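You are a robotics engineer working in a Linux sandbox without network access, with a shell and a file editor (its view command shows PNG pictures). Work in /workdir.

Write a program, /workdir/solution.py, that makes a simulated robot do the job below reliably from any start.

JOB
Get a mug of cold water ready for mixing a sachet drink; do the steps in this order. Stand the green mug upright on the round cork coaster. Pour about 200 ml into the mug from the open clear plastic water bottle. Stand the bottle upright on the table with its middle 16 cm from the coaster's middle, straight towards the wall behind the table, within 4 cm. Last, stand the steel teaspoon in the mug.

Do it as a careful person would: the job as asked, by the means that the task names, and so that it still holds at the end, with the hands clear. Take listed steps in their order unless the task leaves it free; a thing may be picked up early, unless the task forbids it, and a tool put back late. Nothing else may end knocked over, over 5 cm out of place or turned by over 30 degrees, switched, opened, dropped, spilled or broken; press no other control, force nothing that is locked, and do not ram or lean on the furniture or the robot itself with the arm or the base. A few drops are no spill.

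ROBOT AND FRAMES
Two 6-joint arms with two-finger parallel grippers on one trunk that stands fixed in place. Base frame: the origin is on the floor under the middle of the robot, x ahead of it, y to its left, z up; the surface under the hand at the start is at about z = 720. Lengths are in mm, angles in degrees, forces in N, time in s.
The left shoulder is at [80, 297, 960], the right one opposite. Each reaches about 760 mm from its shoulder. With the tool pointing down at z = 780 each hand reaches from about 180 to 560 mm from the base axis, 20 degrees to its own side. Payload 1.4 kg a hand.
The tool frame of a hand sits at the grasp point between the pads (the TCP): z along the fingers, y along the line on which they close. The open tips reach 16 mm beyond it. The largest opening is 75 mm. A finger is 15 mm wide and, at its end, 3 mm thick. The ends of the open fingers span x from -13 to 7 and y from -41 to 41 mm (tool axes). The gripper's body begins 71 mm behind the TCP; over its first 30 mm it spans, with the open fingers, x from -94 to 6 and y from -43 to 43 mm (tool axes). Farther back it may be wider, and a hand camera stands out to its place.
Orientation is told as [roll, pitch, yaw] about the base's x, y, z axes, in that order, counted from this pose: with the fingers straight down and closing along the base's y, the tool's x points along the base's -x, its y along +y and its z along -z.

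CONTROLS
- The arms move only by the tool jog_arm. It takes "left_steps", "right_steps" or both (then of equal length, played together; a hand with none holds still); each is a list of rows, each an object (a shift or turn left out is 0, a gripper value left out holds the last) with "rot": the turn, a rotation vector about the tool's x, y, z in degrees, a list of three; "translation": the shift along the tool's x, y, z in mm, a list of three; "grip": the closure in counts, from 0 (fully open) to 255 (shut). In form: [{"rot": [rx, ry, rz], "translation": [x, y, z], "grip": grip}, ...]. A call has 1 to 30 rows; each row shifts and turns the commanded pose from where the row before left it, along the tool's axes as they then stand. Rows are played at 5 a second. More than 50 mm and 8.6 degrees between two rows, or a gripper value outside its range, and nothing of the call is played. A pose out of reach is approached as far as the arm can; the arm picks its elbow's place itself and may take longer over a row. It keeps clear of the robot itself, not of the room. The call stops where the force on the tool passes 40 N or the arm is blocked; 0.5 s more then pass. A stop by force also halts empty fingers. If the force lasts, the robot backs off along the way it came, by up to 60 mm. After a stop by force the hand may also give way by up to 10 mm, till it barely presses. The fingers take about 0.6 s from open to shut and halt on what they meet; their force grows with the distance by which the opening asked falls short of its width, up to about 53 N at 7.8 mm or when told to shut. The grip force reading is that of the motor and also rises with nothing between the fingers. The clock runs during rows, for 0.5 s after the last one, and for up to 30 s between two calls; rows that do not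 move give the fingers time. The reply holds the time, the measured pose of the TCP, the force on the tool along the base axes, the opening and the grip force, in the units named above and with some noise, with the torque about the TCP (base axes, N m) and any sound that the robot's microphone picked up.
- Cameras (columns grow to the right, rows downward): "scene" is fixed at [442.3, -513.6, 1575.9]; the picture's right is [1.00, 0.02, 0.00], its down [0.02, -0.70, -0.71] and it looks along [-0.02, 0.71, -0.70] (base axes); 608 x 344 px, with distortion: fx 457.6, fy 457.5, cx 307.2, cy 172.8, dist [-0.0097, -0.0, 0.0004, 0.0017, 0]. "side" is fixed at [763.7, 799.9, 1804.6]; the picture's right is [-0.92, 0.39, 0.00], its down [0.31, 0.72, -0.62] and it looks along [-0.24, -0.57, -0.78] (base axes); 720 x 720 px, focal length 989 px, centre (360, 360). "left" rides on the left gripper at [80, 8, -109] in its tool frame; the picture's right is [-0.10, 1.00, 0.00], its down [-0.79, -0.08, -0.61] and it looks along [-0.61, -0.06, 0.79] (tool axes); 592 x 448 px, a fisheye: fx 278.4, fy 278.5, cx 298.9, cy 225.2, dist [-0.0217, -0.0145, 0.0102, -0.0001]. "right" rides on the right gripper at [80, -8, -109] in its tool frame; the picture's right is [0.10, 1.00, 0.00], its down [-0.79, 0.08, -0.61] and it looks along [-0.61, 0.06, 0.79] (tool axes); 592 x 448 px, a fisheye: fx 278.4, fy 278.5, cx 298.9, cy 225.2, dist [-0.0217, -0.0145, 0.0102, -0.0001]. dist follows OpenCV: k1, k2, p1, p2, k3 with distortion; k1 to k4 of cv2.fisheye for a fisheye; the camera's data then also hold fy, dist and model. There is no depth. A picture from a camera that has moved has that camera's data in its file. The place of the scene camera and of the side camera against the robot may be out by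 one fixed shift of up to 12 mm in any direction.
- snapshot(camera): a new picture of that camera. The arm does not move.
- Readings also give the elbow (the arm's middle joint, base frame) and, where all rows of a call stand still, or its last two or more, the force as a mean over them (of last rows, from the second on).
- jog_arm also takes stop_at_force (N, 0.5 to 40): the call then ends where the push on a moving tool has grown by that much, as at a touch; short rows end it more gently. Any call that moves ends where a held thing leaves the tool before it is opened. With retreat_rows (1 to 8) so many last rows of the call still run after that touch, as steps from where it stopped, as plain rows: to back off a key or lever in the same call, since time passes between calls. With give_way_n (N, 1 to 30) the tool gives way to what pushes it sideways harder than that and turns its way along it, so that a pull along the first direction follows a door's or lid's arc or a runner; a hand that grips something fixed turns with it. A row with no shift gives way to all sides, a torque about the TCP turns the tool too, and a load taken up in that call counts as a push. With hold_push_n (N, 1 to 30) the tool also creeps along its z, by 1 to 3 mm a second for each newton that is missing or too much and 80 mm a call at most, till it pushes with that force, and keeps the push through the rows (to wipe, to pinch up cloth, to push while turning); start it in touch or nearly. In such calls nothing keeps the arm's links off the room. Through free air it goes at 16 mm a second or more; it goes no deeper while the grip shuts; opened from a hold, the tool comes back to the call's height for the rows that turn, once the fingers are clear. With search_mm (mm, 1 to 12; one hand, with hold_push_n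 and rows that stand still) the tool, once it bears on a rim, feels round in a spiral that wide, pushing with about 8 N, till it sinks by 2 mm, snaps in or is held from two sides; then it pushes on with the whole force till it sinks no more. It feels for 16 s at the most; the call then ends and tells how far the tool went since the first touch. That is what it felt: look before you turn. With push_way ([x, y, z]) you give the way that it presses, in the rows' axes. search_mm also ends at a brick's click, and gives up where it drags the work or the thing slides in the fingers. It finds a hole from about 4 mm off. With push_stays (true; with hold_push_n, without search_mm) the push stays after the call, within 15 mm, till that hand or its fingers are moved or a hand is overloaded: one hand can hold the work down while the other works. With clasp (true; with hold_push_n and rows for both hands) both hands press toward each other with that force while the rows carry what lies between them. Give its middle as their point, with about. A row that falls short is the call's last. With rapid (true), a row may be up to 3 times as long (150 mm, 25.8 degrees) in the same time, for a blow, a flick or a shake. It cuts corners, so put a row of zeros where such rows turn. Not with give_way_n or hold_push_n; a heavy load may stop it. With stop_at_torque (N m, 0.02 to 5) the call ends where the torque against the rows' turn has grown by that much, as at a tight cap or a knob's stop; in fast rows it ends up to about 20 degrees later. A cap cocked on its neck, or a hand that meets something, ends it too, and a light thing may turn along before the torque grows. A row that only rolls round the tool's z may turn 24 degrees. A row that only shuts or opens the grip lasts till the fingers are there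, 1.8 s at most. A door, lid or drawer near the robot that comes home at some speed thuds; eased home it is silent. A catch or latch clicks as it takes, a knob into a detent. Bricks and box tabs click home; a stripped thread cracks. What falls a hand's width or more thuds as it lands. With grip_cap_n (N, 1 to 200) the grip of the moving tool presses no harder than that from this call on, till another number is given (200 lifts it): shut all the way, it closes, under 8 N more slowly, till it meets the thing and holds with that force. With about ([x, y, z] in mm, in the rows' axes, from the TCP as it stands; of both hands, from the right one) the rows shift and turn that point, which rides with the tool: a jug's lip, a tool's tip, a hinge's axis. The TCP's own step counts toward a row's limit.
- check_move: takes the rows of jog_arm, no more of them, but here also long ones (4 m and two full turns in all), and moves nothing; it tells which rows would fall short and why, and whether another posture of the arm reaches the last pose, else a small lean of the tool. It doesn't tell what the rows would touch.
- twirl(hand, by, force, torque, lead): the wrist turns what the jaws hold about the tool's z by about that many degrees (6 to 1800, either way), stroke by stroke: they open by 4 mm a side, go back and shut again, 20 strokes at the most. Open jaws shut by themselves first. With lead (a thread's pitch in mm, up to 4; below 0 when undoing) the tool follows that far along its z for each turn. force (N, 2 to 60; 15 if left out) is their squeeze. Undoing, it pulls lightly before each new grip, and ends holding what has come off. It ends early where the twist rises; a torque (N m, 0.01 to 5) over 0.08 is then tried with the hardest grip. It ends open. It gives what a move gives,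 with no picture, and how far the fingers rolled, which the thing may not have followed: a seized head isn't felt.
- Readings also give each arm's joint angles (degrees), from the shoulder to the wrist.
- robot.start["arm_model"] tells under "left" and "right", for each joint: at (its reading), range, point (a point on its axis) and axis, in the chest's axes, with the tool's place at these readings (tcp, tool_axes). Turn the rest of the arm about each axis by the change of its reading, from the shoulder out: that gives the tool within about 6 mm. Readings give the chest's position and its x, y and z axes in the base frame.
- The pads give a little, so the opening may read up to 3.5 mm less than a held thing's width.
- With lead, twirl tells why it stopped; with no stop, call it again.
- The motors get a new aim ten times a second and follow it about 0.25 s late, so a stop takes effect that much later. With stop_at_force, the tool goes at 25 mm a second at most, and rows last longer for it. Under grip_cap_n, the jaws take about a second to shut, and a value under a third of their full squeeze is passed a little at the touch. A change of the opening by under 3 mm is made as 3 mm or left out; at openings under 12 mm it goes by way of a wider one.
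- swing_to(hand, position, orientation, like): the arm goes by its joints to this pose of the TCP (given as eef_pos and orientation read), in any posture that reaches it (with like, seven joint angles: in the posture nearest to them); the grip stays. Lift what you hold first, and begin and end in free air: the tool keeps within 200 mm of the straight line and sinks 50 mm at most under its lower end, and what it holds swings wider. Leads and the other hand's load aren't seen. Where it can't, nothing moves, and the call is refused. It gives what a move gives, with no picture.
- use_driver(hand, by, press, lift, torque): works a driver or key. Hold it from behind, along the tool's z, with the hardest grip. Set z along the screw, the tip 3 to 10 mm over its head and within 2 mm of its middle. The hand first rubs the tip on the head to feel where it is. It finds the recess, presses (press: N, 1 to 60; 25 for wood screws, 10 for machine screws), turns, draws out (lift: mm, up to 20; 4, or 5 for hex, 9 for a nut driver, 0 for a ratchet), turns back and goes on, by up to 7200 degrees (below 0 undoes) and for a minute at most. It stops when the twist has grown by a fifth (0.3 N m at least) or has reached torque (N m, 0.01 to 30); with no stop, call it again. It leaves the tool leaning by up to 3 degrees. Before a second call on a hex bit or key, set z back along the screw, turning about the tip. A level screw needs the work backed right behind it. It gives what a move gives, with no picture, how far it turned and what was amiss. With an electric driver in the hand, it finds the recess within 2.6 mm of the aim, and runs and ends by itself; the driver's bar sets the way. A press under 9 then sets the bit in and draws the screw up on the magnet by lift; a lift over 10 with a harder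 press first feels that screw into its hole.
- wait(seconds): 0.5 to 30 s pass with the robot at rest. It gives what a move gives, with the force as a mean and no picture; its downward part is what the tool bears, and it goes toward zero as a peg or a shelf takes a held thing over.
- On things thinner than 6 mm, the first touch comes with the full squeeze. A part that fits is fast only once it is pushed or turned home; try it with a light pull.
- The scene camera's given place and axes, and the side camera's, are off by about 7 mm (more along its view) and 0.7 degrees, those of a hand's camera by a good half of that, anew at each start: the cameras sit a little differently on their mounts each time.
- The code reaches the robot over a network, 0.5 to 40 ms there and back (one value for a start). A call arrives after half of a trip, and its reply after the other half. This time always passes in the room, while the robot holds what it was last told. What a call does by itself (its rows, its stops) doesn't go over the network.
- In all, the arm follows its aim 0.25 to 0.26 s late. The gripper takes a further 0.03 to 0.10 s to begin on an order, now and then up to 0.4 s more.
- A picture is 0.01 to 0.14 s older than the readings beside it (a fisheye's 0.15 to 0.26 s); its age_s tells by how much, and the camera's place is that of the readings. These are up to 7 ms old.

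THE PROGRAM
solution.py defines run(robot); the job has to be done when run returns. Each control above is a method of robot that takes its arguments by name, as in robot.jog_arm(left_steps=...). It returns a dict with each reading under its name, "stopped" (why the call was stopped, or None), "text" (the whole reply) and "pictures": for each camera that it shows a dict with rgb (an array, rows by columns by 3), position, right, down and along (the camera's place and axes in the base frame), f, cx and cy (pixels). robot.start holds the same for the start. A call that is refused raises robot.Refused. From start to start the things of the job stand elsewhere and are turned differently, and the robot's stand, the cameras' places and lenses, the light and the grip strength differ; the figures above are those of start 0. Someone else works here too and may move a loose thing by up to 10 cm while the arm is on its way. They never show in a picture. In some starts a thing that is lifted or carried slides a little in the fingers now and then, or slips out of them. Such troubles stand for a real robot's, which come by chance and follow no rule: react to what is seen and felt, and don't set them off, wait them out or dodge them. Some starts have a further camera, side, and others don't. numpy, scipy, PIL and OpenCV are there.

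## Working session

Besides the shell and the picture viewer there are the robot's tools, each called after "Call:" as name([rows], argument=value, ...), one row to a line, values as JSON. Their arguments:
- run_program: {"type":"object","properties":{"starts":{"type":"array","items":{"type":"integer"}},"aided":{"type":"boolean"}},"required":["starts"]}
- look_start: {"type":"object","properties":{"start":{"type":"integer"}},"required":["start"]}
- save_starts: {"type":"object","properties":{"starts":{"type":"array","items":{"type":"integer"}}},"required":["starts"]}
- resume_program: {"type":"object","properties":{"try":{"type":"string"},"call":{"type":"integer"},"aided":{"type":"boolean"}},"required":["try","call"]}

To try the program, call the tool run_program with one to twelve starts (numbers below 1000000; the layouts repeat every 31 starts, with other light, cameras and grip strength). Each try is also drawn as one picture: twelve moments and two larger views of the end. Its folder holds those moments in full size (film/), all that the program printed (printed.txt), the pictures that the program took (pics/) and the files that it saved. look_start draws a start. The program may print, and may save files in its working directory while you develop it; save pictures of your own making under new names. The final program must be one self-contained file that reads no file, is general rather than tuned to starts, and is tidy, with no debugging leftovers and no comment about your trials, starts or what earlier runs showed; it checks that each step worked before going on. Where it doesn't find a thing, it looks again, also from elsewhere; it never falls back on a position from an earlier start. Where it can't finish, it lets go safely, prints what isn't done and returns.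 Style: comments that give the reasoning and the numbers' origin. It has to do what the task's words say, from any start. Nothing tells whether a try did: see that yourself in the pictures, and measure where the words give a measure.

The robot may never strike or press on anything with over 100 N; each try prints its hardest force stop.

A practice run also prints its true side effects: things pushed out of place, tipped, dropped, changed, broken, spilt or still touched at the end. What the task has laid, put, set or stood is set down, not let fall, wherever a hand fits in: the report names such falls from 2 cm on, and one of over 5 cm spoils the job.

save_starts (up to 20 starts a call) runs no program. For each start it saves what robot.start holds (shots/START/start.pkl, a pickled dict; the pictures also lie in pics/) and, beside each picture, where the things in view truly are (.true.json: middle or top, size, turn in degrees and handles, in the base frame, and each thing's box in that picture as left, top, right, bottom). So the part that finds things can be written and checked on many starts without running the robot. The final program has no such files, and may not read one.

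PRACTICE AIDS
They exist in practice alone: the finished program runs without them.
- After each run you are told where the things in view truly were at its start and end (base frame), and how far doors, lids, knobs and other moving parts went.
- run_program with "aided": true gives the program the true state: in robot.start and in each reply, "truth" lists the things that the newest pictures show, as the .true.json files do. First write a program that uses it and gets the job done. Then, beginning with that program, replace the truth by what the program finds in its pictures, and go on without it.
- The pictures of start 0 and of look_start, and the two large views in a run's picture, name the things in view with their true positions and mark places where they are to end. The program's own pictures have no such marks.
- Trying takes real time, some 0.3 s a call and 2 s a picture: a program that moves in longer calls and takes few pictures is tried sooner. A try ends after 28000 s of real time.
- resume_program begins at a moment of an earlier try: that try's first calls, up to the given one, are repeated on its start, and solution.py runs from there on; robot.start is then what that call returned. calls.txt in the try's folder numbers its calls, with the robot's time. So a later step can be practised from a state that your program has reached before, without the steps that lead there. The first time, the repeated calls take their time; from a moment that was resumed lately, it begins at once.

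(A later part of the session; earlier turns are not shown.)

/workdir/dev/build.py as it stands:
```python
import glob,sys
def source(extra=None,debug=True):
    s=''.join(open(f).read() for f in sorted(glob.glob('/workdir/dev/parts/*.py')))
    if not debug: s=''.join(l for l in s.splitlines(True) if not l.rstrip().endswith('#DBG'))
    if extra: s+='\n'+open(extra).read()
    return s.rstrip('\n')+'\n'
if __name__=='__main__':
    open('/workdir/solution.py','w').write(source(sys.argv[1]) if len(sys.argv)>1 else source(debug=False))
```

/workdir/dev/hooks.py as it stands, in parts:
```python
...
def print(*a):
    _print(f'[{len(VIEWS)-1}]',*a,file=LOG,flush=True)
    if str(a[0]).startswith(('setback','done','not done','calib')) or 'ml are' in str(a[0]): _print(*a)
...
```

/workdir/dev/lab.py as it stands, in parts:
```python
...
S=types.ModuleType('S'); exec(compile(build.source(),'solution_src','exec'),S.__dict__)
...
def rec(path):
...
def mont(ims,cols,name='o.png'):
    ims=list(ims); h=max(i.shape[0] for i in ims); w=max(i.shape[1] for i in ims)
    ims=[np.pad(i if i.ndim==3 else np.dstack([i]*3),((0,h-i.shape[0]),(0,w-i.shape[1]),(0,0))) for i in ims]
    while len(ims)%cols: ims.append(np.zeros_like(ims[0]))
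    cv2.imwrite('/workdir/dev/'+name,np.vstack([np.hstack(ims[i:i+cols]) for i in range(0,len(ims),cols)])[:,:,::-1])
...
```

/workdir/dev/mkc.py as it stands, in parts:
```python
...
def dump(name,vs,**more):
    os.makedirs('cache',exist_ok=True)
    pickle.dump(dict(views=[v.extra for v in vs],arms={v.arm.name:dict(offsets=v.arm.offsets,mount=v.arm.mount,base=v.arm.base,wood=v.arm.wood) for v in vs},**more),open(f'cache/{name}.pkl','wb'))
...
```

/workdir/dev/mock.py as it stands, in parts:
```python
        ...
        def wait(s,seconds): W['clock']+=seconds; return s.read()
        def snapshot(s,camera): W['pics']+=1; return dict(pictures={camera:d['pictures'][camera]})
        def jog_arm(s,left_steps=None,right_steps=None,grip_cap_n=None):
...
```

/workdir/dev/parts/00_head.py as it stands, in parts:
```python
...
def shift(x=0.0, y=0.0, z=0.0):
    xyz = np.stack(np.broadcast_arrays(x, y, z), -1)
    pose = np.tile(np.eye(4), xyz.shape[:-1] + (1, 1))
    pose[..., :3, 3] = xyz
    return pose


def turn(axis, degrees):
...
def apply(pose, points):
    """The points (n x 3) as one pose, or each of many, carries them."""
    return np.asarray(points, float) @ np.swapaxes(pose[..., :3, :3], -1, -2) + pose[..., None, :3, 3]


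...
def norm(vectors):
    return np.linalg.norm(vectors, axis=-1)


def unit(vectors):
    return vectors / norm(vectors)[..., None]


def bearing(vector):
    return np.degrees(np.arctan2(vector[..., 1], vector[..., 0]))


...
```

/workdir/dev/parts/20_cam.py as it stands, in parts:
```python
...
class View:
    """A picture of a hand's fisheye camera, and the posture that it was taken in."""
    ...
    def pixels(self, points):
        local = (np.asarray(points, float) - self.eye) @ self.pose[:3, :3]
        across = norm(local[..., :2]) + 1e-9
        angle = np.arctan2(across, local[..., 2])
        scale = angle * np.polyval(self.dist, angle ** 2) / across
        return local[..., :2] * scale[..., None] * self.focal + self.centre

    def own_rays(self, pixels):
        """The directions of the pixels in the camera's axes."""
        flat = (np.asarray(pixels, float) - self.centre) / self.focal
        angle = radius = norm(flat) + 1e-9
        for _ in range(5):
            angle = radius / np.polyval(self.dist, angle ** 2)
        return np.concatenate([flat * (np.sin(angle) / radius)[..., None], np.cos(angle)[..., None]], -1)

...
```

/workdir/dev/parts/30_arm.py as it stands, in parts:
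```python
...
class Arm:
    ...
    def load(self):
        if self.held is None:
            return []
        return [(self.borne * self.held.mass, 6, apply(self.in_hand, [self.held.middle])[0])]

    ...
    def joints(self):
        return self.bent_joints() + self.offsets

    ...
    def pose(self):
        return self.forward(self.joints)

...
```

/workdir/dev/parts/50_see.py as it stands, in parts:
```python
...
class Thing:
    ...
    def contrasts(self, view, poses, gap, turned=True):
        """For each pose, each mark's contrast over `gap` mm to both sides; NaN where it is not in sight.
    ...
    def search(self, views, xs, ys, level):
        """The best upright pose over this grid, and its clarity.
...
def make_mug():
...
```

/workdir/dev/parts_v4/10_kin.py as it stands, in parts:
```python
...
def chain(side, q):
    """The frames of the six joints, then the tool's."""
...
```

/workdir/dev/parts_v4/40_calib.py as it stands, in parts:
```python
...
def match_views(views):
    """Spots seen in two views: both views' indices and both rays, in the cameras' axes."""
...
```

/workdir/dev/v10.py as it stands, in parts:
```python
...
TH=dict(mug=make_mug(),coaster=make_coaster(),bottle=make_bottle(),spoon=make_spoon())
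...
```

```bash
cd /workdir/dev; cat > a5.py <<'E'
from lab import *
D,arms,V=rec(sys.argv[1])
sift=cv2.SIFT_create(contrastThreshold=0.004,enable_precise_upscale=True)
def sp(v):
    k,d=sift.detectAndCompute(cv2.cvtColor(v.rgb,cv2.COLOR_RGB2GRAY),np.isfinite(v.blind).astype(np.uint8)); return v.own_rays([p.pt for p in k]),np.sqrt(d/d.sum(1,keepdims=True)),np.array([p.pt for p in k])
for i,j in eval(sys.argv[2]):
    A,B=sp(V[i]),sp(V[j]); dist=np.sqrt((2-2*A[1]@B[1].T).clip(0)); p=dist.argmin(1); b,s=np.partition(dist,1,axis=1)[:,:2].T
    ok=(dist.argmin(0)[p]==np.arange(len(p)))&(b<0.8*s); a=A[0][ok]@V[i].pose[:3,:3].T; c=B[0][p[ok]]@V[j].pose[:3,:3].T
    t0=V[j].eye-V[i].eye
    def f(x):
        t=unit(t0+[x[0],x[1],0]); cc=Rotation.from_rotvec(x[2:],degrees=True).apply(c)
        return 278*(np.cross(a,cc)@t)/np.hypot(norm(np.cross(a,t)),norm(np.cross(cc,t)))
    r=optimize.least_squares(f,np.zeros(5),loss='cauchy',f_scale=0.5)
    good=abs(r.fun)<1
    print(i,j,len(a),good.sum(),'model',t0,'correction',r.x,np.median(abs(r.fun)).round(2),'before',np.median(abs(f(np.zeros(5)))).round(2), V[i].joints.round(1),V[j].joints.round(1))
E
python a5.py 017_start5 "[(35,36),(43,44),(65,66),(87,88),(109,110)]"; python a5.py 017_start13 "[(22,23),(37,38)]";python a5.py 016_start5 "[(22,23)]"
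```

```text
35 36 74 41 model [ 11.93   4.03 -47.32] correction [-10.24  -1.13  -0.26  -0.89  -0.14] 0.71 before 2.65 [16.  72.2 40.6 12.2 97.   6.8] [16.1 82.8 30.2 11.1 97.6  7. ]
43 44 52 28 model [  6.42   1.16 -51.52] correction [-6.79 -2.11 -0.16 -0.2  -0.09] 0.81 before 2.14 [16.  72.8 38.7 13.1 97.   6.7] [16.  82.2 31.5 11.1 96.3  6.3]
65 66 58 34 model [  9.64   0.69 -48.46] correction [-13.63  -4.49  -0.8   -0.07  -0.11] 0.7 before 3.91 [16.1 73.6 38.  13.3 97.1  6.6] [15.9 83.6 28.8 12.  96.9  6.7]
87 88 67 40 model [  7.54  -3.08 -48.46] correction [-3.73 -3.95 -0.68 -0.4  -0.53] 0.71 before 3.85 [16.1 73.9 37.7 13.8 97.   6.6] [15.6 81.6 33.3  9.8 95.4  5.9]
109 110 74 33 model [ 10.93   2.68 -49.11] correction [-23.49  -6.05  -0.74   0.19  -0.32] 1.42 before 6.2 [16.1 72.9 39.1 12.4 97.1  6.6] [16.  85.2 25.4 13.8 98.6  7.5]
22 23 59 32 model [  5.85  -1.52 -52.26] correction [1.03 2.55 0.4  0.15 0.07] 0.51 before 0.81 [24.9 76.4 31.4 12.3 99.6 -0.2] [24.8 85.4 25.   9.6 99.5 -0.3]
37 38 51 30 model [ -5.31  -2.84 -53.87] correction [-1.51 -2.47 -0.99  0.21  0.33] 0.81 before 0.79 [ 17.3  55.2  60.7  28.1  54.8 -42.7] [ 17.7  58.7  67.1  16.8  56.5 -40. ]
22 23 99 56 model [  4.66   1.51 -54.09] correction [ 4.89 -1.18  1.27  2.54  0.37] 0.75 before 1.26 [18.9 54.2 67.5 14.8 92.5  4.9] [18.8 60.7 68.   7.7 92.5  5.3]
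```

```bash
cd /workdir/dev; python - <<'E'
import pickle
D=pickle.load(open('/workdir/runs/017_start5/rec.pkl','rb'))
k=[i+1 for i,l in enumerate(D['log']) if l[0]=='snapshot']; print(k[35],k[36])
for i in (35,36,44,66,110): print(i,[t for t in D['views'][i]['truth'] if 'bottle' in t['name'] or 'kettle' in t['name']][:3])
print(D['log'][k[36]-2][2]['text'])
E
cat > /workdir/solution.py <<'E'
import numpy as np, pickle
from scipy.spatial.transform import Rotation
def run(robot):
    out=[]
    R=(Rotation.from_euler('xyz',robot.start['right_orientation'],degrees=True)*Rotation.from_euler('y',180,degrees=True)).as_matrix()
    def go(d):
        d=np.array(d,float); n=int(np.linalg.norm(d)/5)+1
        robot.jog_arm(right_steps=[{'translation':(R.T@d/n).tolist()}]*n)
        r=robot.wait(seconds=2)
        p=robot.snapshot(camera='right')
        out.append((r,p['pictures']['right'])); print(d,r['right_joint angles'],r['right_eef_pos'],r['right_contact_force'])
    for d in [(0,0,0),(0,0,25),(0,0,25),(-15,4*0,0),(-15,0,0),(0,0,25),(15,0,0),(10,0,0),(-60,0,0),(0,0,-20)]: go(d)
    pickle.dump(out,open('exp.pkl','wb'))
E
```

```text
131 142
35 [{'name': 'water bottle', 'centre': [504.0, -232.0, 826.0], 'size': [64.0, 64.0, 213.0], 'yaw': -103.0, 'tilt': 0, 'foot_top_z': [720.0, 933.0]}, {'name': 'kettle lid', 'centre': [880.0, -298.0, 926.0], 'handles': [[880.0, -300.0, 943.0]], 'moves': 'turns', 'axis': [1.0, 0.0, 0.0], 'pivot': [880.0, -362.0, 926.0], 'now': -0.0, 'shut_open': [0.0, 78.0]}, {'name': 'electric kettle', 'centre': [880.0, -333.0, 829.0], 'size': [235.0, 166.0, 217.0], 'yaw': -90.0, 'tilt': 0, 'foot_top_z': [720.0, 937.0], 'handles': [[880.0, -437.0, 845.0]]}]
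36 [{'name': 'water bottle', 'centre': [504.0, -232.0, 826.0], 'size': [64.0, 64.0, 213.0], 'yaw': -103.0, 'tilt': 0, 'foot_top_z': [720.0, 933.0]}, {'name': 'electric kettle', 'centre': [880.0, -333.0, 829.0], 'size': [235.0, 166.0, 217.0], 'yaw': -90.0, 'tilt': 0, 'foot_top_z': [720.0, 937.0], 'handles': [[880.0, -437.0, 845.0]]}, {'name': 'kettle lid', 'centre': [880.0, -298.0, 926.0], 'handles': [[880.0, -300.0, 943.0]], 'moves': 'turns', 'axis': [1.0, 0.0, 0.0], 'pivot': [880.0, -362.0, 926.0], 'now': -0.0, 'shut_open': [0.0, 78.0]}]
44 [{'name': 'water bottle', 'centre': [504.0, -232.0, 826.0], 'size': [64.0, 64.0, 213.0], 'yaw': -102.0, 'tilt': 0, 'foot_top_z': [720.0, 933.0]}, {'name': 'electric kettle', 'centre': [880.0, -333.0, 829.0], 'size': [235.0, 166.0, 217.0], 'yaw': -90.0, 'tilt': 0, 'foot_top_z': [720.0, 937.0], 'handles': [[880.0, -437.0, 845.0]]}, {'name': 'kettle lid', 'centre': [880.0, -298.0, 926.0], 'handles': [[880.0, -300.0, 943.0]], 'moves': 'turns', 'axis': [1.0, 0.0, 0.0], 'pivot': [880.0, -362.0, 926.0], 'now': -0.0, 'shut_open': [0.0, 78.0]}]
66 [{'name': 'water bottle', 'centre': [504.0, -232.0, 826.0], 'size': [64.0, 64.0, 213.0], 'yaw': -103.0, 'tilt': 0, 'foot_top_z': [720.0, 933.0]}, {'name': 'electric kettle', 'centre': [880.0, -333.0, 829.0], 'size': [235.0, 166.0, 217.0], 'yaw': -90.0, 'tilt': 0, 'foot_top_z': [720.0, 937.0], 'handles': [[880.0, -437.0, 845.0]]}, {'name': 'kettle lid', 'centre': [880.0, -298.0, 926.0], 'handles': [[880.0, -300.0, 943.0]], 'moves': 'turns', 'axis': [1.0, 0.0, 0.0], 'pivot': [880.0, -362.0, 926.0], 'now': -0.0, 'shut_open': [0.0, 78.0]}]
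110 [{'name': 'water bottle', 'centre': [504.0, -232.0, 826.0], 'size': [64.0, 64.0, 213.0], 'yaw': -103.0, 'tilt': 0, 'foot_top_z': [720.0, 933.0]}, {'name': 'electric kettle', 'centre': [880.0, -333.0, 829.0], 'size': [235.0, 166.0, 217.0], 'yaw': -90.0, 'tilt': 0, 'foot_top_z': [720.0, 937.0], 'handles': [[880.0, -437.0, 845.0]]}, {'name': 'kettle lid', 'centre': [880.0, -298.0, 926.0], 'handles': [[880.0, -300.0, 943.0]], 'moves': 'turns', 'axis': [1.0, 0.0, 0.0], 'pivot': [880.0, -362.0, 926.0], 'now': -0.0, 'shut_open': [0.0, 78.0]}]
clock: 239.6
left_eef_pos: [269.4, 420.3, 1079.5]
left_orientation: [-0.6, -29.5, 30.5]
left_contact_force: [1.1, -0.3, 0.4]
left_mean force: [1.1, 0.44, 0.59]
left_moment: [-0.05, -0.03, 0.03]
left_grip_width: 74.9
left_finger_force: 0.0
left_joint angles: [-30.3, -19.8, 0.0, 99.7, 70.5, 89.5, 0.2]
left_elbow: [-0.1, 265.0, 1208.0]
right_eef_pos: [746.2, -118.8, 794.7]
right_orientation: [3.4, -57.7, 3.1]
right_contact_force: [-0.2, 0.9, -0.2]
right_mean force: [-0.01, -0.09, 0.53]
right_moment: [0.02, -0.07, 0.01]
right_grip_width: 48.0
right_finger_force: 0.1
right_joint angles: [16.2, 82.1, 0.0, 29.9, 10.6, 97.7, 7.0]
right_elbow: [330.0, -222.1, 996.0]
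chest position: [0.0, 0.1, 960.0]
chest axes: [[1.0, 0.0, 0.0], [0.0, 1.0, 0.0], [0.0, 0.0, 1.0]]
stops so far: 2
```

Call:
resume_program(try="017_start5", call=142)

```text
start 5: the program ran to its end; ended at 281 s after 30 calls; force stops 0; side effects: none; picture: runs/023_start5/film.png
truly, at the start (base frame, mm): mug middle [637.0, -152.0, 767.0], turned -102.0 degrees; coaster top [464.0, -83.0, 726.0], turned -90.0 degrees; water bottle middle [504.0, -232.0, 826.0], turned -103.0 degrees; pale worktable top top [677.0, -340.0, 720.0], turned -90.0 degrees; teaspoon middle [506.0, 84.0, 727.0], turned 99.0 degrees; coaster middle [464.0, -83.0, 723.0], turned -90.0 degrees; lid middle [600.0, -250.0, 726.0], turned -90.0 degrees
truly, at the end (base frame, mm): mug middle [720.0, -173.0, 767.0], turned -104.0 degrees; coaster top [464.0, -83.0, 726.0], turned -90.0 degrees; water bottle middle [504.0, -232.0, 826.0], turned -103.0 degrees; pale worktable top top [677.0, -340.0, 720.0], turned -90.0 degrees; teaspoon middle [506.0, 84.0, 727.0], turned 99.0 degrees; lid middle [600.0, -250.0, 726.0], turned -90.0 degrees; coaster middle [464.0, -83.0, 723.0], turned -90.0 degrees; kettle lid middle [880.0, -298.0, 926.0], turned to -0.0 degrees (shut 0.0, open 78.0); cup middle [801.0, 139.0, 755.0], turned 115.0 degrees; electric kettle middle [880.0, -333.0, 829.0], turned -90.0 degrees; saucer middle [807.0, 127.0, 729.0], turned -90.0 degrees; kettle switch middle [880.0, -404.0, 937.0], turned to 0.0 degrees (shut 0.0, open 14.0); kettle base middle [780.0, -480.0, 732.0], turned -90.0 degrees; drink sachet middle [797.0, 254.0, 725.0], turned -87.0 degrees; bamboo pot middle [1007.0, 147.0, 770.0], turned 70.0 degrees
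truly, parts that move: kettle switch turns from 0 (shut) to 14 (open) degrees: 0 at the start, 0 to 0 on the way, 0 at the end; kettle lid turns from 0 (shut) to 78 (open) degrees: -0 at the start, -0 to -0 on the way, -0 at the end
[0. 0. 0.] [16.2, 82.1, 0.0, 29.9, 10.6, 97.7, 7.0] [746.1, -118.7, 794.4] [-0.5, 0.4, 0.8]
[ 0.  0. 25.] [16.2, 81.7, 0.0, 28.5, 14.0, 97.6, 7.0] [742.3, -119.5, 799.0] [8.7, 3.0, -2.6]
[ 0.  0. 25.] [16.2, 78.9, 0.0, 25.6, 18.3, 97.6, 7.0] [745.5, -118.5, 841.5] [5.4, 0.5, 0.3]
[-15.   0.   0.] [16.4, 69.0, 0.0, 44.1, 9.4, 97.9, 6.8] [730.9, -121.5, 848.5] [-15.9, -5.8, -0.2]
[-15.   0.   0.] [16.8, 65.9, 0.0, 54.0, 5.3, 97.9, 7.0] [709.8, -121.9, 823.2] [3.1, -0.2, -2.7]
[ 0.  0. 25.] [16.9, 64.8, 0.0, 51.1, 8.8, 98.0, 7.0] [713.7, -120.2, 847.8] [2.3, -0.2, -2.8]
[15.  0.  0.] [16.7, 68.3, 0.0, 39.1, 14.6, 98.0, 7.0] [732.7, -116.8, 877.5] [2.9, 1.5, 1.2]
[10.  0.  0.] [16.6, 77.3, 0.0, 25.7, 22.2, 98.0, 7.0] [736.3, -117.4, 847.4] [11.2, 3.9, -1.5]
[-60.   0.   0.] [17.8, 54.4, 0.0, 71.8, -0.4, 98.7, 7.6] [671.8, -123.7, 842.1] [-6.3, -2.3, -0.7]
[  0.   0. -20.] [17.8, 55.4, 0.0, 72.1, -3.0, 98.7, 7.6] [675.6, -122.3, 836.6] [-0.7, -1.5, 1.7]
```

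```bash
cd /workdir/dev; cat > a6.py <<'E'
from lab import *
D,arms,V=rec('017_start5'); a=arms['right']; V=[V[35],V[36]]; D=None
E=pickle.load(open('/workdir/runs/023_start5/exp.pkl','rb'))
a.motion=np.zeros(6); del a.bent_joints
W=[]
for r,p in E:
    a.reply=r; W.append(S.View(a,p))
th=make_mug(); th.pose=shift(730,-155,720)@turn('z',-102)
sift=cv2.SIFT_create(contrastThreshold=0.004,enable_precise_upscale=True)
ims=[]
for w in W:
    st=np.arange(-40,41,5); p,c=th.search([w],730+st,-155+st,720)
    print(w.joints.round(1),w.eye,p[:3,3],round(c,2)); ims.append(w.rgb[:330])
mont(ims,3)
E
python a6.py
```

```text
[16.2 82.8 30.2 11.  97.7  7. ] [ 593.96 -138.49  787.32] [ 742.44 -150.56  715.  ] 0.71
[16.2 82.4 28.8 14.4 97.6  7. ] [ 590.34 -139.4   795.55] [ 743.43 -150.19  716.  ] 0.71
[16.2 79.6 25.9 18.7 97.6  7. ] [ 594.91 -137.81  834.51] [ 748.24 -148.16  719.  ] 0.74
[16.4 69.7 44.4  9.8 97.9  6.8] [ 579.83 -140.89  841.57] [ 738.4  -150.29  729.5 ] 0.73
[16.8 66.6 54.3  5.7 97.9  7. ] [ 558.7  -142.86  823.78] [ 724.95 -155.35  718.  ] 0.73
[16.9 65.5 51.4  9.2 98.   7. ] [ 562.61 -140.6   845.71] [ 725.36 -155.07  717.5 ] 0.75
[16.7 69.  39.4 15.  98.   7. ] [ 582.82 -136.31  869.82] [ 730.83 -156.17  717.5 ] 0.64
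[16.6 78.  26.  22.6 98.   7. ] [ 585.84 -136.59  846.33] [ 746.65 -151.19  718.5 ] 0.74
[17.8 55.  72.1  0.  98.6  7.6] [ 520.64 -144.44  844.35] [ 722.34 -156.22  717.  ] 0.73
[17.8 56.  72.4 -2.6 98.6  7.6] [ 524.53 -143.22  836.37] [ 720.82 -156.5   718.  ] 0.73
```

View /workdir/dev/o.png

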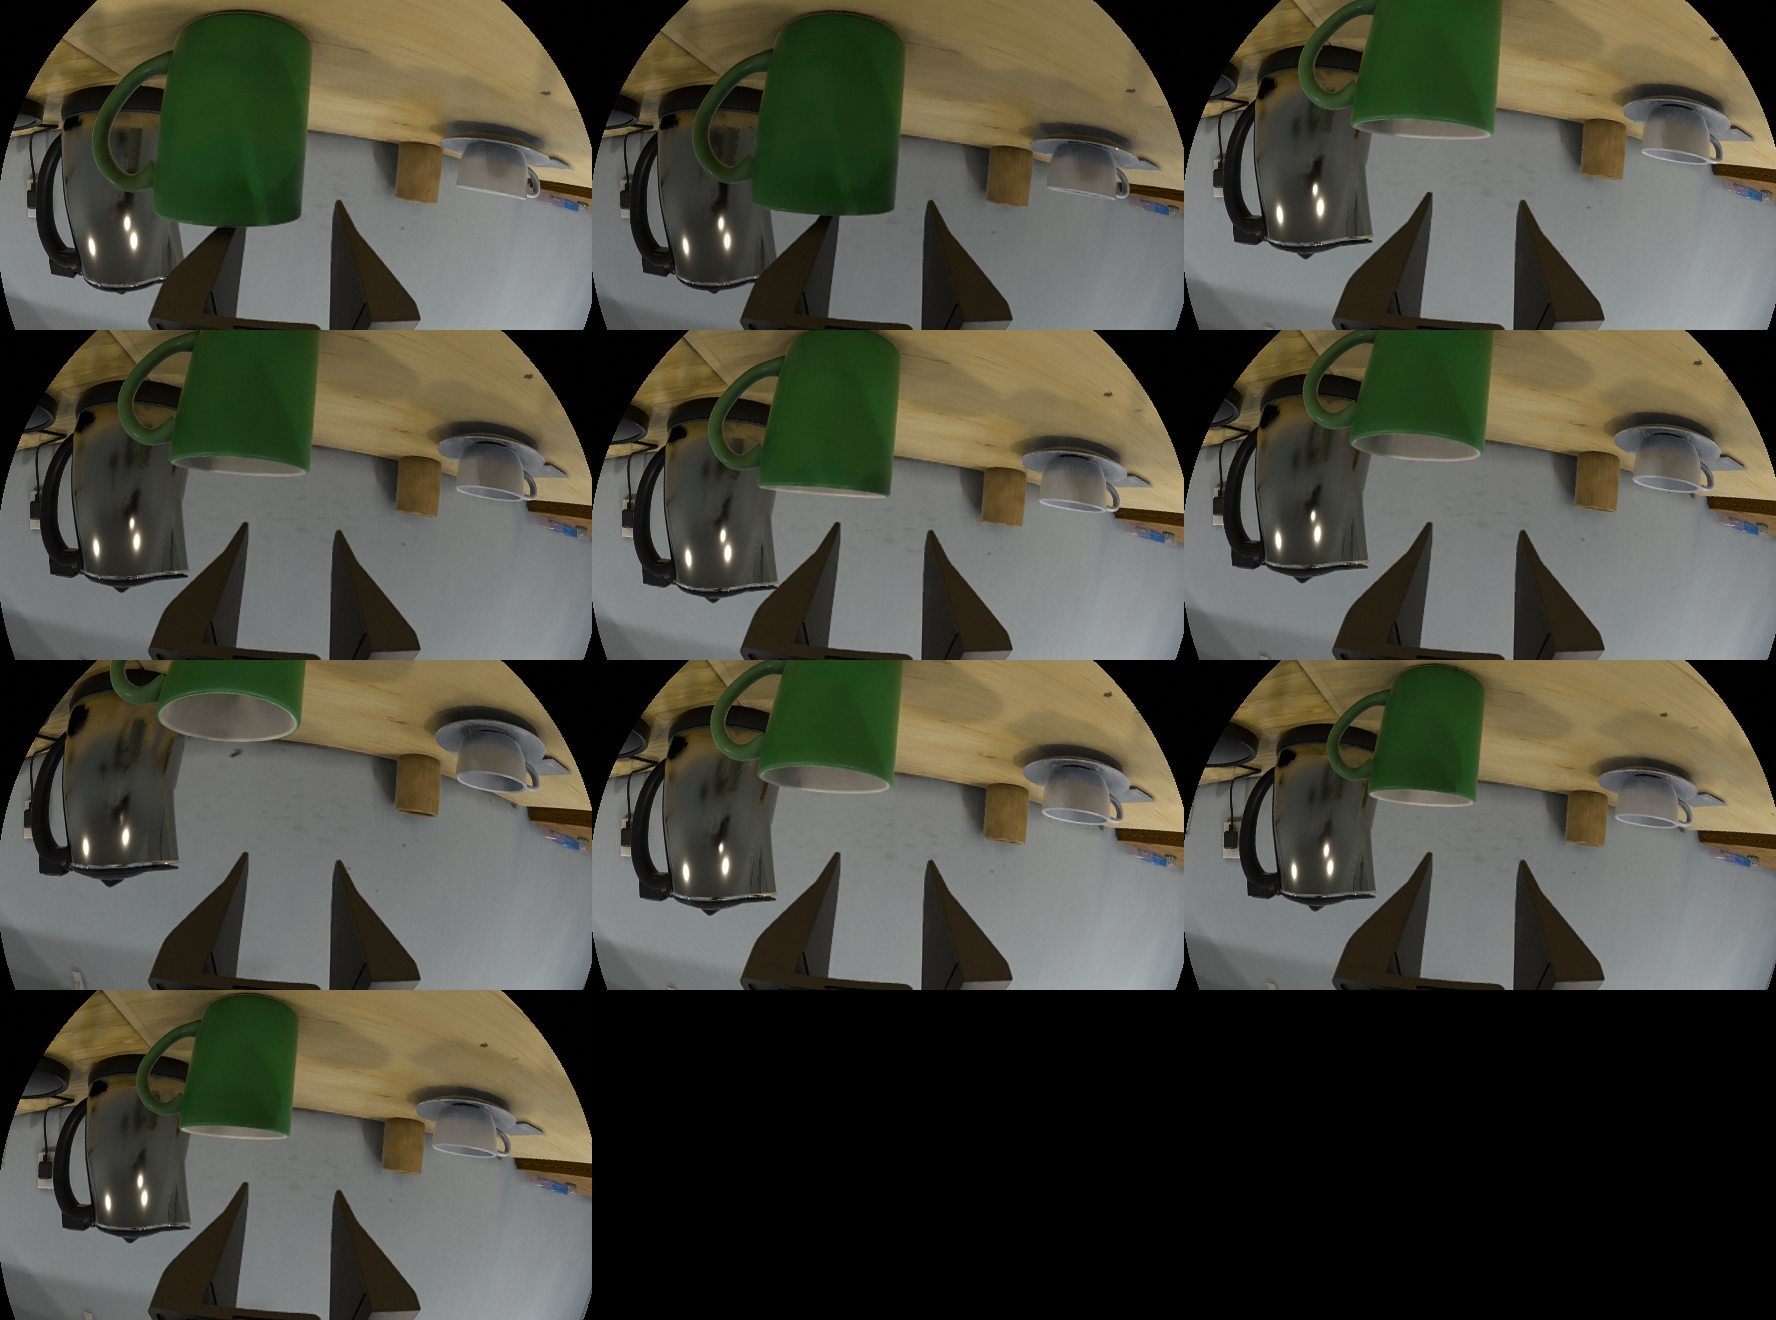

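```bash
cd /workdir/dev; cat > a7.py <<'E'
from lab import *
D,arms,V=rec(sys.argv[1]); D=None; V=V[:22]
f,s,a,b=match_views(V)
P=np.array([v.pose for v in V])
def err(P,m):
    A=np.einsum('nij,nj->ni',P[f[m],:3,:3],a[m]); B=np.einsum('nij,nj->ni',P[s[m],:3,:3],b[m]); span=P[f[m],:3,3]-P[s[m],:3,3]
    ap=(np.cross(A,B)*span).sum(1)/np.hypot(norm(np.cross(A,span)),norm(np.cross(B,span)))
    ad,bd=np.maximum(-A[:,2],.05),np.maximum(-B[:,2],.05); af,bf=(P[f[m],2,3]-720)/ad,(P[s[m],2,3]-720)/bd
    gap=(span+A*af[:,None]-B*bf[:,None])[:,:2]
    return 278*np.r_[ap,(gap*unit(span[:,:2])).sum(1)/np.hypot(af/ad,bf/bd)]
out=[]
for k in (3,14):
    m=(f==k)|(s==k)
    def g(x):
        Q=P.copy(); Q[k,:3,3]+=x[:3]; Q[k,:3,:3]=Rotation.from_rotvec(x[3:],degrees=True).as_matrix()@Q[k,:3,:3]; return err(Q,m)
    x=np.zeros(6)
    for sc in (8,3,1,0.5): r=optimize.least_squares(g,x,loss='cauchy',f_scale=sc); x=r.x
    v=V[k]; fr=chain(v.arm.side,v.joints+v.arm.offsets); rad=unit(fr[3][:3,3]-fr[1][:3,3])
    print(sys.argv[1],v.arm.name,m.sum(),'elbow',v.joints[2].round(1),'corr',x.round(1),'radial',(x[:3]@rad).round(1),'base radial',(v.arm.base[:3,3]@rad).round(1),'off',v.arm.offsets.round(1),np.median(abs(g(0*x))).round(1),np.median(abs(r.fun)).round(1))
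E
for r in 017_start{5,0,7,12,13} 016_start{1,2} 014_start3 008_start{4,10,17}; do python a7.py $r 2>&1 | tail -2; done
```

```text
017_start5 left 165 elbow 21.4 corr [ 0.4 -0.5  0.3  0.   0.  -0.1] radial 0.4 base radial 0.7 off [ 0.2  0.5 -0.1 -2.9  1.7 -1.7] 0.7 0.6
017_start5 right 272 elbow 16.6 corr [-2.  -5.  -0.2  0.2  0.1 -0.2] radial -1.0 base radial -5.6 off [ 0.3  0.6  0.4 -7.5  0.4 -2.3] 0.8 0.7
017_start0 left 159 elbow 25.4 corr [-0.3 -1.  -1.3 -0.1 -0.  -0. ] radial -1.3 base radial 1.5 off [ 0.3  0.1  0.3 -2.4 -0.5  0.3] 0.5 0.4
017_start0 right 220 elbow 18.4 corr [-2.8 -1.9 -2.3  0.   0.  -0.2] radial -3.4 base radial 6.4 off [ 0.4  0.2 -0.   2.5  2.7 -1.9] 0.7 0.5
017_start7 left 156 elbow 17.0 corr [ 4.   3.6  1.9 -0.1  0.1 -0. ] radial 4.2 base radial -5.9 off [ 0.2 -0.3 -0.1 -3.4 -0.1 -2.6] 0.5 0.4
017_start7 right 76 elbow 19.8 corr [-7.9 -0.2  8.  -0.3 -0.2 -0.2] radial 1.5 base radial 7.2 off [ 0.2  0.3  0.5 -0.3  2.6  0.3] 0.5 0.7
017_start12 left 160 elbow 19.6 corr [-6.   0.2 -6.  -0.1 -0.2  0.2] radial -8.3 base radial 9.1 off [-0.2  0.   0.6  2.  -1.3  2.9] 0.7 0.5
017_start12 right 288 elbow 19.5 corr [ -6.3   1.6 -10.2   0.1  -0.1  -0.1] radial -12.0 base radial 7.5 off [-0.2 -0.1 -0.1  5.3 -1.1 -3. ] 1.0 0.5
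017_start13 left 54 elbow 19.9 corr [-2.8 -0.3 -6.2 -0.3 -0.2  0. ] radial -6.6 base radial 4.0 off [-0.1  0.   0.5 -1.3 -0.9  4.8] 0.5 0.5
017_start13 right 161 elbow 17.9 corr [-0.4 -1.4 -1.   0.1  0.  -0.1] radial -0.9 base radial 0.2 off [-0.1 -0.4  0.5 -1.5  0.5 -0.4] 0.5 0.5
016_start1 left 202 elbow 16.1 corr [-1.7 -0.8 -2.3 -0.   0.   0. ] radial -2.9 base radial 4.8 off [ 0.2  0.  -0.   1.7  1.7 -4.3] 0.4 0.4
016_start1 right 157 elbow 20.8 corr [-0.   0.3 -3.7  0.1  0.  -0. ] radial -3.0 base radial 11.0 off [0.2 0.2 0.2 3.1 0.1 1.1] 0.7 0.6
016_start2 left 184 elbow 20.7 corr [-1.3  1.  -2.9 -0.1 -0.1  0.1] radial -2.9 base radial 13.4 off [-0.5  0.3  0.6  0.6 -2.   2.8] 0.4 0.4
016_start2 right 69 elbow 22.5 corr [-1.   0.3 -4.6  0.1  0.1 -0.1] radial -4.3 base radial -2.9 off [-0.4 -0.1 -0.  -3.4  0.1  2.3] 0.5 0.3
014_start3 left 125 elbow 19.0 corr [-0.6  0.2 -3.  -0.1  0.   0. ] radial -2.8 base radial 2.9 off [-0.3  0.1 -0.1 -0.   1.4 -1.7] 0.4 0.4
014_start3 right 233 elbow 18.9 corr [-6.7  2.5 32.6 -0.7 -7.7  0.2] radial 21.2 base radial -6.2 off [-0.3 -0.2  0.6 -7.3 -1.9  4.1] 5.8 0.4
008_start4 left 127 elbow 19.6 corr [-2.2  0.6 -4.3 -0.1  0.   0.1] radial -4.7 base radial 5.0 off [-0.1 -0.3 -0.2  3.4  1.   1.9] 0.5 0.4
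008_start4 right 180 elbow 19.4 corr [-0.3  0.1 -2.5  0.1  0.  -0. ] radial -2.2 base radial 4.5 off [-0.2 -0.1  0.   0.4 -1.8 -2.9] 0.4 0.4
008_start10 left 141 elbow 22.1 corr [ 1.9 -2.8 -3.4 -0.1  0.1 -0.1] radial -1.8 base radial -12.0 off [-0.5 -0.5 -0.3 -3.4  0.1 -0.5] 0.4 0.4
008_start10 right 57 elbow 20.8 corr [-2.5 -2.7 -3.1  0.1  0.2 -0.1] radial -3.7 base radial 11.1 off [-0.6  0.2 -0.3  3.7 -3.1 -0.9] 0.6 0.3
008_start17 left 116 elbow 23.9 corr [-1.2  0.8 -2.   0.   0.1 -0. ] radial -2.3 base radial 3.9 off [ 0.1 -0.1 -0.2  2.8  1.3 -2.1] 0.5 0.4
008_start17 right 151 elbow 22.5 corr [-1.9 -2.4  1.2 -0.1 -0.1 -0.1] radial -0.1 base radial 2.3 off [ 0.1 -0.2  0.4 -2.  -0.4  0.4] 0.6 0.4
```

```bash
cd /workdir; grep -vE "spot (coaster|spoon|mug) . (6|2[0-9]) " runs/017_start12/log.txt | cut -c1-130 | sed -n '1,75p'; tail -42 runs/017_start12/log.txt | cut -c1-130 | grep -v "step\|hold"
```

```text
[-1] == look_round 0 1
[21] calibrated on 4010 matches, 0.32 px left over
[21]   spot bottle l 22 [0. 0. 0.] 0 0.51
[21] == place_mug 98 48
[21] mug right 51 1 [13. 62. 55. 25. 84. -8.] [ 0.6  0.1 -0.8]
[22]   spot mug r 1 [ 8.8  0.9 -6.5] -40 0.63
[23]   spot mug r 1 [-0.8  0.4 -1.5] -40 0.64
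[23]   at grasp [-1.1  0.1 -0.3] [-5.2 -0.4  1.8]
[23]   closed 6.6 59.1
[23]   in grip [1.3 1.2 0.3]
[23] watch 150 [-265.4  153.2  263.1] 67
[24]   spot coaster l 1 [-3.  3.  0.] 0 0.43
[24]   down [ 1.1  0.3 -5.1] [-2.3 -1.8  2.1]
[24]   down [ 2.5  0.7 -4.2] [-1.5 -1.6  2.5]
[24] == look_round 176 51
[30]   spot bottle l 6 [0.5 2.  0. ] 0 0.53
[30] == pour_water 213 55
[30] bottle right 47 4 [ 10.  27. 149. -49. 139.  29.] [ 0.7 -0.7 -0.4]
[31]   spot bottle r 1 [ 2.  -1.5 -5.5] 0 0.34
[32]   spot bottle r 1 [-1.5  2.   0.5] 0 0.29
[33]   spot bottle r 1 [ 1.5 -2.5  0. ] 0 0.28
[34]   spot bottle r 1 [0.5 0.  0.5] 0 0.35
[35]   spot bottle r 1 [ 48.  -62.5   9.5] 0 0.26
[35] setback: the bottle is not where it was
[35] == sort_out 253 61
[35] == look_round 261 61
[41]   spot bottle l 6 [-3.5  2.5  4.5] 0 0.54
[41] == pour_water 291 63
[41] bottle right 47 4 [ 10.  27. 149. -49. 139.  29.] [ 0.7 -0.7 -0.4]
[42]   spot bottle r 1 [ 2.5 -2.  -5.5] 0 0.32
[43]   spot bottle r 1 [-0.5  0.5  0.5] 0 0.3
[44]   spot bottle r 1 [1. 0. 0.] 0 0.27
[45]   spot bottle r 1 [ 0. -2.  0.] 0 0.37
[46]   spot bottle r 1 [ 51.5 -72.5  11.5] 0 0.3
[46] setback: the bottle is not where it was
[46] == sort_out 326 68
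[46] == look_round 334 68
[66]   spot bottle l 20 [-3.  2.  5.] 0 0.51
[66] == pour_water 411 77
[66] bottle right 47 4 [ 10.  27. 149. -49. 139.  29.] [ 0.7 -0.7 -0.4]
[67]   spot bottle r 1 [ 3.5 -0.5 -5.5] 0 0.31
[68]   spot bottle r 1 [1.5 0.5 0.5] 0 0.32
[69]   spot bottle r 1 [-2.5  0.   0. ] 0 0.3
[70]   spot bottle r 1 [ 0.  -0.5  0. ] 0 0.38
[71]   spot bottle r 1 [ 48.5 -62.    9. ] 0 0.26
[71] setback: the bottle is not where it was
[71] == sort_out 449 84
[71] == look_round 456 84
[91]   spot bottle l 20 [-1.5  0.   5. ] 0 0.51
[91] == pour_water 534 91
[91] bottle right 47 4 [ 10.  27. 149. -49. 139.  29.] [ 0.7 -0.7 -0.4]
[92]   spot bottle r 1 [ 3.  0. -6.] 0 0.33
[93]   spot bottle r 1 [-1.5 -0.5  0.5] 0 0.32
[94]   spot bottle r 1 [-0.5  1.5  0. ] 0 0.28
[95]   spot bottle r 1 [ 1.  -1.5  0.5] 0 0.38
[96]   spot bottle r 1 [ 51.5 -71.   12.5] 0 0.3
[96] setback: the bottle has been moved
[96] == sort_out 570 96
[96] == look_round 577 96
[102]   spot bottle l 6 [-20.5  16.   -7.5] 0 0.24
[102]   spot bottle l 6 [-55.   74.   -7.5] 0 0.55
[102] == pour_water 608 99
[102] bottle right 47 4 [ 10.  27. 149. -49. 139.  30.] [ 0.7 -0.7 -0.4]
[103]   spot bottle r 1 [ 3. -3. -6.] 0 0.3
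[104]   spot bottle r 1 [2.5 0.  1.5] 0 0.34
[105]   spot bottle r 1 [-2.5  0.5 -0.5] 0 0.29
[106]   spot bottle r 1 [ 0.  -0.5 -0.5] 0 0.4
[107]   spot bottle r 1 [ 51.  -64.5  12. ] 0 0.29
[107] setback: the bottle is not where it was
[107] == sort_out 643 105
[107] == look_round 650 105
[127]   spot bottle l 20 [-1.5  1.   5.5] 0 0.5
[127] == pour_water 728 111
[127] bottle right 47 4 [ 10.  27. 149. -49. 139.  29.] [ 0.7 -0.7 -0.4]
[128]   spot bottle r 1 [ 2.5 -1.  -6. ] 0 0.3
[191]   spot spoon l 1 [1.9 3.  0. ] 156 0.88
[192]   spot spoon l 1 [-0.3  0.6  0. ] 155 0.7
[192]   at grasp [-3.  -1.6  0.6] [-6.5  2.2  2.3]
[192]   closed 5.0 58.9
[192]   in grip [ 3.4  0.8 -0.7]
[192]   down [ 4.4 -2.4  1.2] [-1.4  0.   5.6]
[192]   down [ 4.2 -2.9  1.9] [0.5 0.6 1.2]
[192] == look_round 1105 161
[198]   spot coaster r 6 [0.5 0.  0. ] 0 0.37
[198]   spot mug r 6 [0. 0. 0.] 32 0.58
[198]   spot bottle r 6 [ 0.5 -0.5  0. ] 0 0.42
[198]   spot spoon r 6 [ 1.8 -4.1  0. ] -149 0.82
[198] spoon left 34 1 [13. 72. 46. 61. 90. 44.] [-0.  0. -1.]
[199]   spot spoon l 1 [2.9 1.8 0. ] -150 0.88
[200]   spot spoon l 1 [3. 0. 0.] -150 0.86
[200]   at grasp [-4.  -3.6 -3.1] [-10.8   1.7   1.5]
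[200]   closed 0.0 45.5
[200] setback: the fingers did not close on the spoon as they should
[200] == sort_out 1158 163
[200] == look_round 1163 163
[206]   spot coaster r 6 [0.  0.5 0. ] 0 0.38
[206]   spot mug r 6 [0.4 0.3 0. ] 32 0.58
[206]   spot bottle r 6 [-1.   0.5  0. ] 0 0.44
[206]   spot spoon r 6 [-5.9 -1.2  0. ] -149 0.85
[206] == stand_spoon 1195 166
[206] spoon left 34 1 [13. 72. 47. 61. 90. 44.] [-0.  0. -1.]
[207]   spot spoon l 1 [2.9 0.4 0. ] -150 0.9
[208]   spot spoon l 1 [1.2 1.9 0. ] -150 0.84
[208]   at grasp [-3.1 -1.5  1.8] [-3.6 -0.8  1.3]
[208]   closed 7.4 59.4
[208]   in grip [ 2.6  0.8 -4.8]
[208] watch -120 [-103.4 -179.1  268.6] 89
[209]   spot mug r 1 [ 2.4  3.2 -6.5] 16 0.5
[209]   dipped [-1.1  1.6  3. ]
[209] == look_round 1248 169
[215]   spot coaster r 6 [0. 0. 0.] 0 0.37
[215]   spot mug r 6 [-3.  -2.6  6.5] 32 0.59
[215]   spot bottle r 6 [0.5 0.  0. ] 0 0.4
[215]   spot spoon r 6 [ 0. -0.  0.] -109 0.18
[215]   handle 0.98
[215] done: the mug is 3 mm off the coaster's middle, the bottle 2 mm off its place
[215] end 173
```

```bash
cd /workdir/dev; cat > a8.py <<'E'
from lab import *
from v10 import TH,draw
D,arms,V=rec('017_start12'); D=None
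ims=[]
for i in (31,32,33,34,35,46):
    v=V[i]; th=TH['bottle']; was=v.extra['things']['bottle']
    im=np.uint8((v.rgb*(200/np.percentile(v.rgb,97))).clip(0,255)); 
    e=apply(inv(was),[v.eye])[0]
    for m,col in zip(th.below,[(255,255,0),(255,0,0),(255,0,255),(0,255,255),(0,255,0)]):
        for u in v.pixels(apply(was@turn('z',bearing(e)),m[1])): cv2.circle(im,tuple(np.int32(u*16)),16,col,-1,cv2.LINE_AA,4)
    st=np.arange(-10,11,5); p,c=th.search([v],was[0,3]+st,was[1,3]+st,720)
    con=th.contrasts(v,p[None],3.5)[0]; n=np.cumsum([len(m[1]) for m in th.below])[:-1]
    print(i,(p-was)[:3,3],round(c,2),[ (int(np.isfinite(x).sum()),round(float(np.nanmean(x)),2)) for x in np.split(con,n)])
    ims.append(im)
mont(ims,3)
E
python a8.py 2>&1 | grep -v Warn
```

```text
  print(i,(p-was)[:3,3],round(c,2),[ (int(np.isfinite(x).sum()),round(float(np.nanmean(x)),2)) for x in np.split(con,n)])
31 [ 2.  -1.5 -5.5] 0.34 [(12, 0.67), (12, 0.74), (4, 0.32), (8, 0.33), (34, 0.08)]
32 [-1.5  2.   0.5] 0.29 [(12, 0.53), (12, 0.71), (4, 0.51), (8, 0.56), (34, -0.03)]
33 [ 1.5 -2.5  0. ] 0.28 [(0, nan), (12, 0.59), (4, 0.52), (8, 0.55), (32, 0.07)]
34 [0.5 0.  0.5] 0.35 [(0, nan), (12, 0.64), (4, 0.48), (8, 0.55), (23, 0.11)]
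35 [ 4.5 -3.5  2.5] 0.2 [(0, nan), (9, 0.43), (4, 0.2), (8, 0.37), (10, -0.07)]
46 [ 4.5 -3.   3. ] 0.23 [(0, nan), (9, 0.42), (4, 0.26), (8, 0.35), (10, 0.03)]
```

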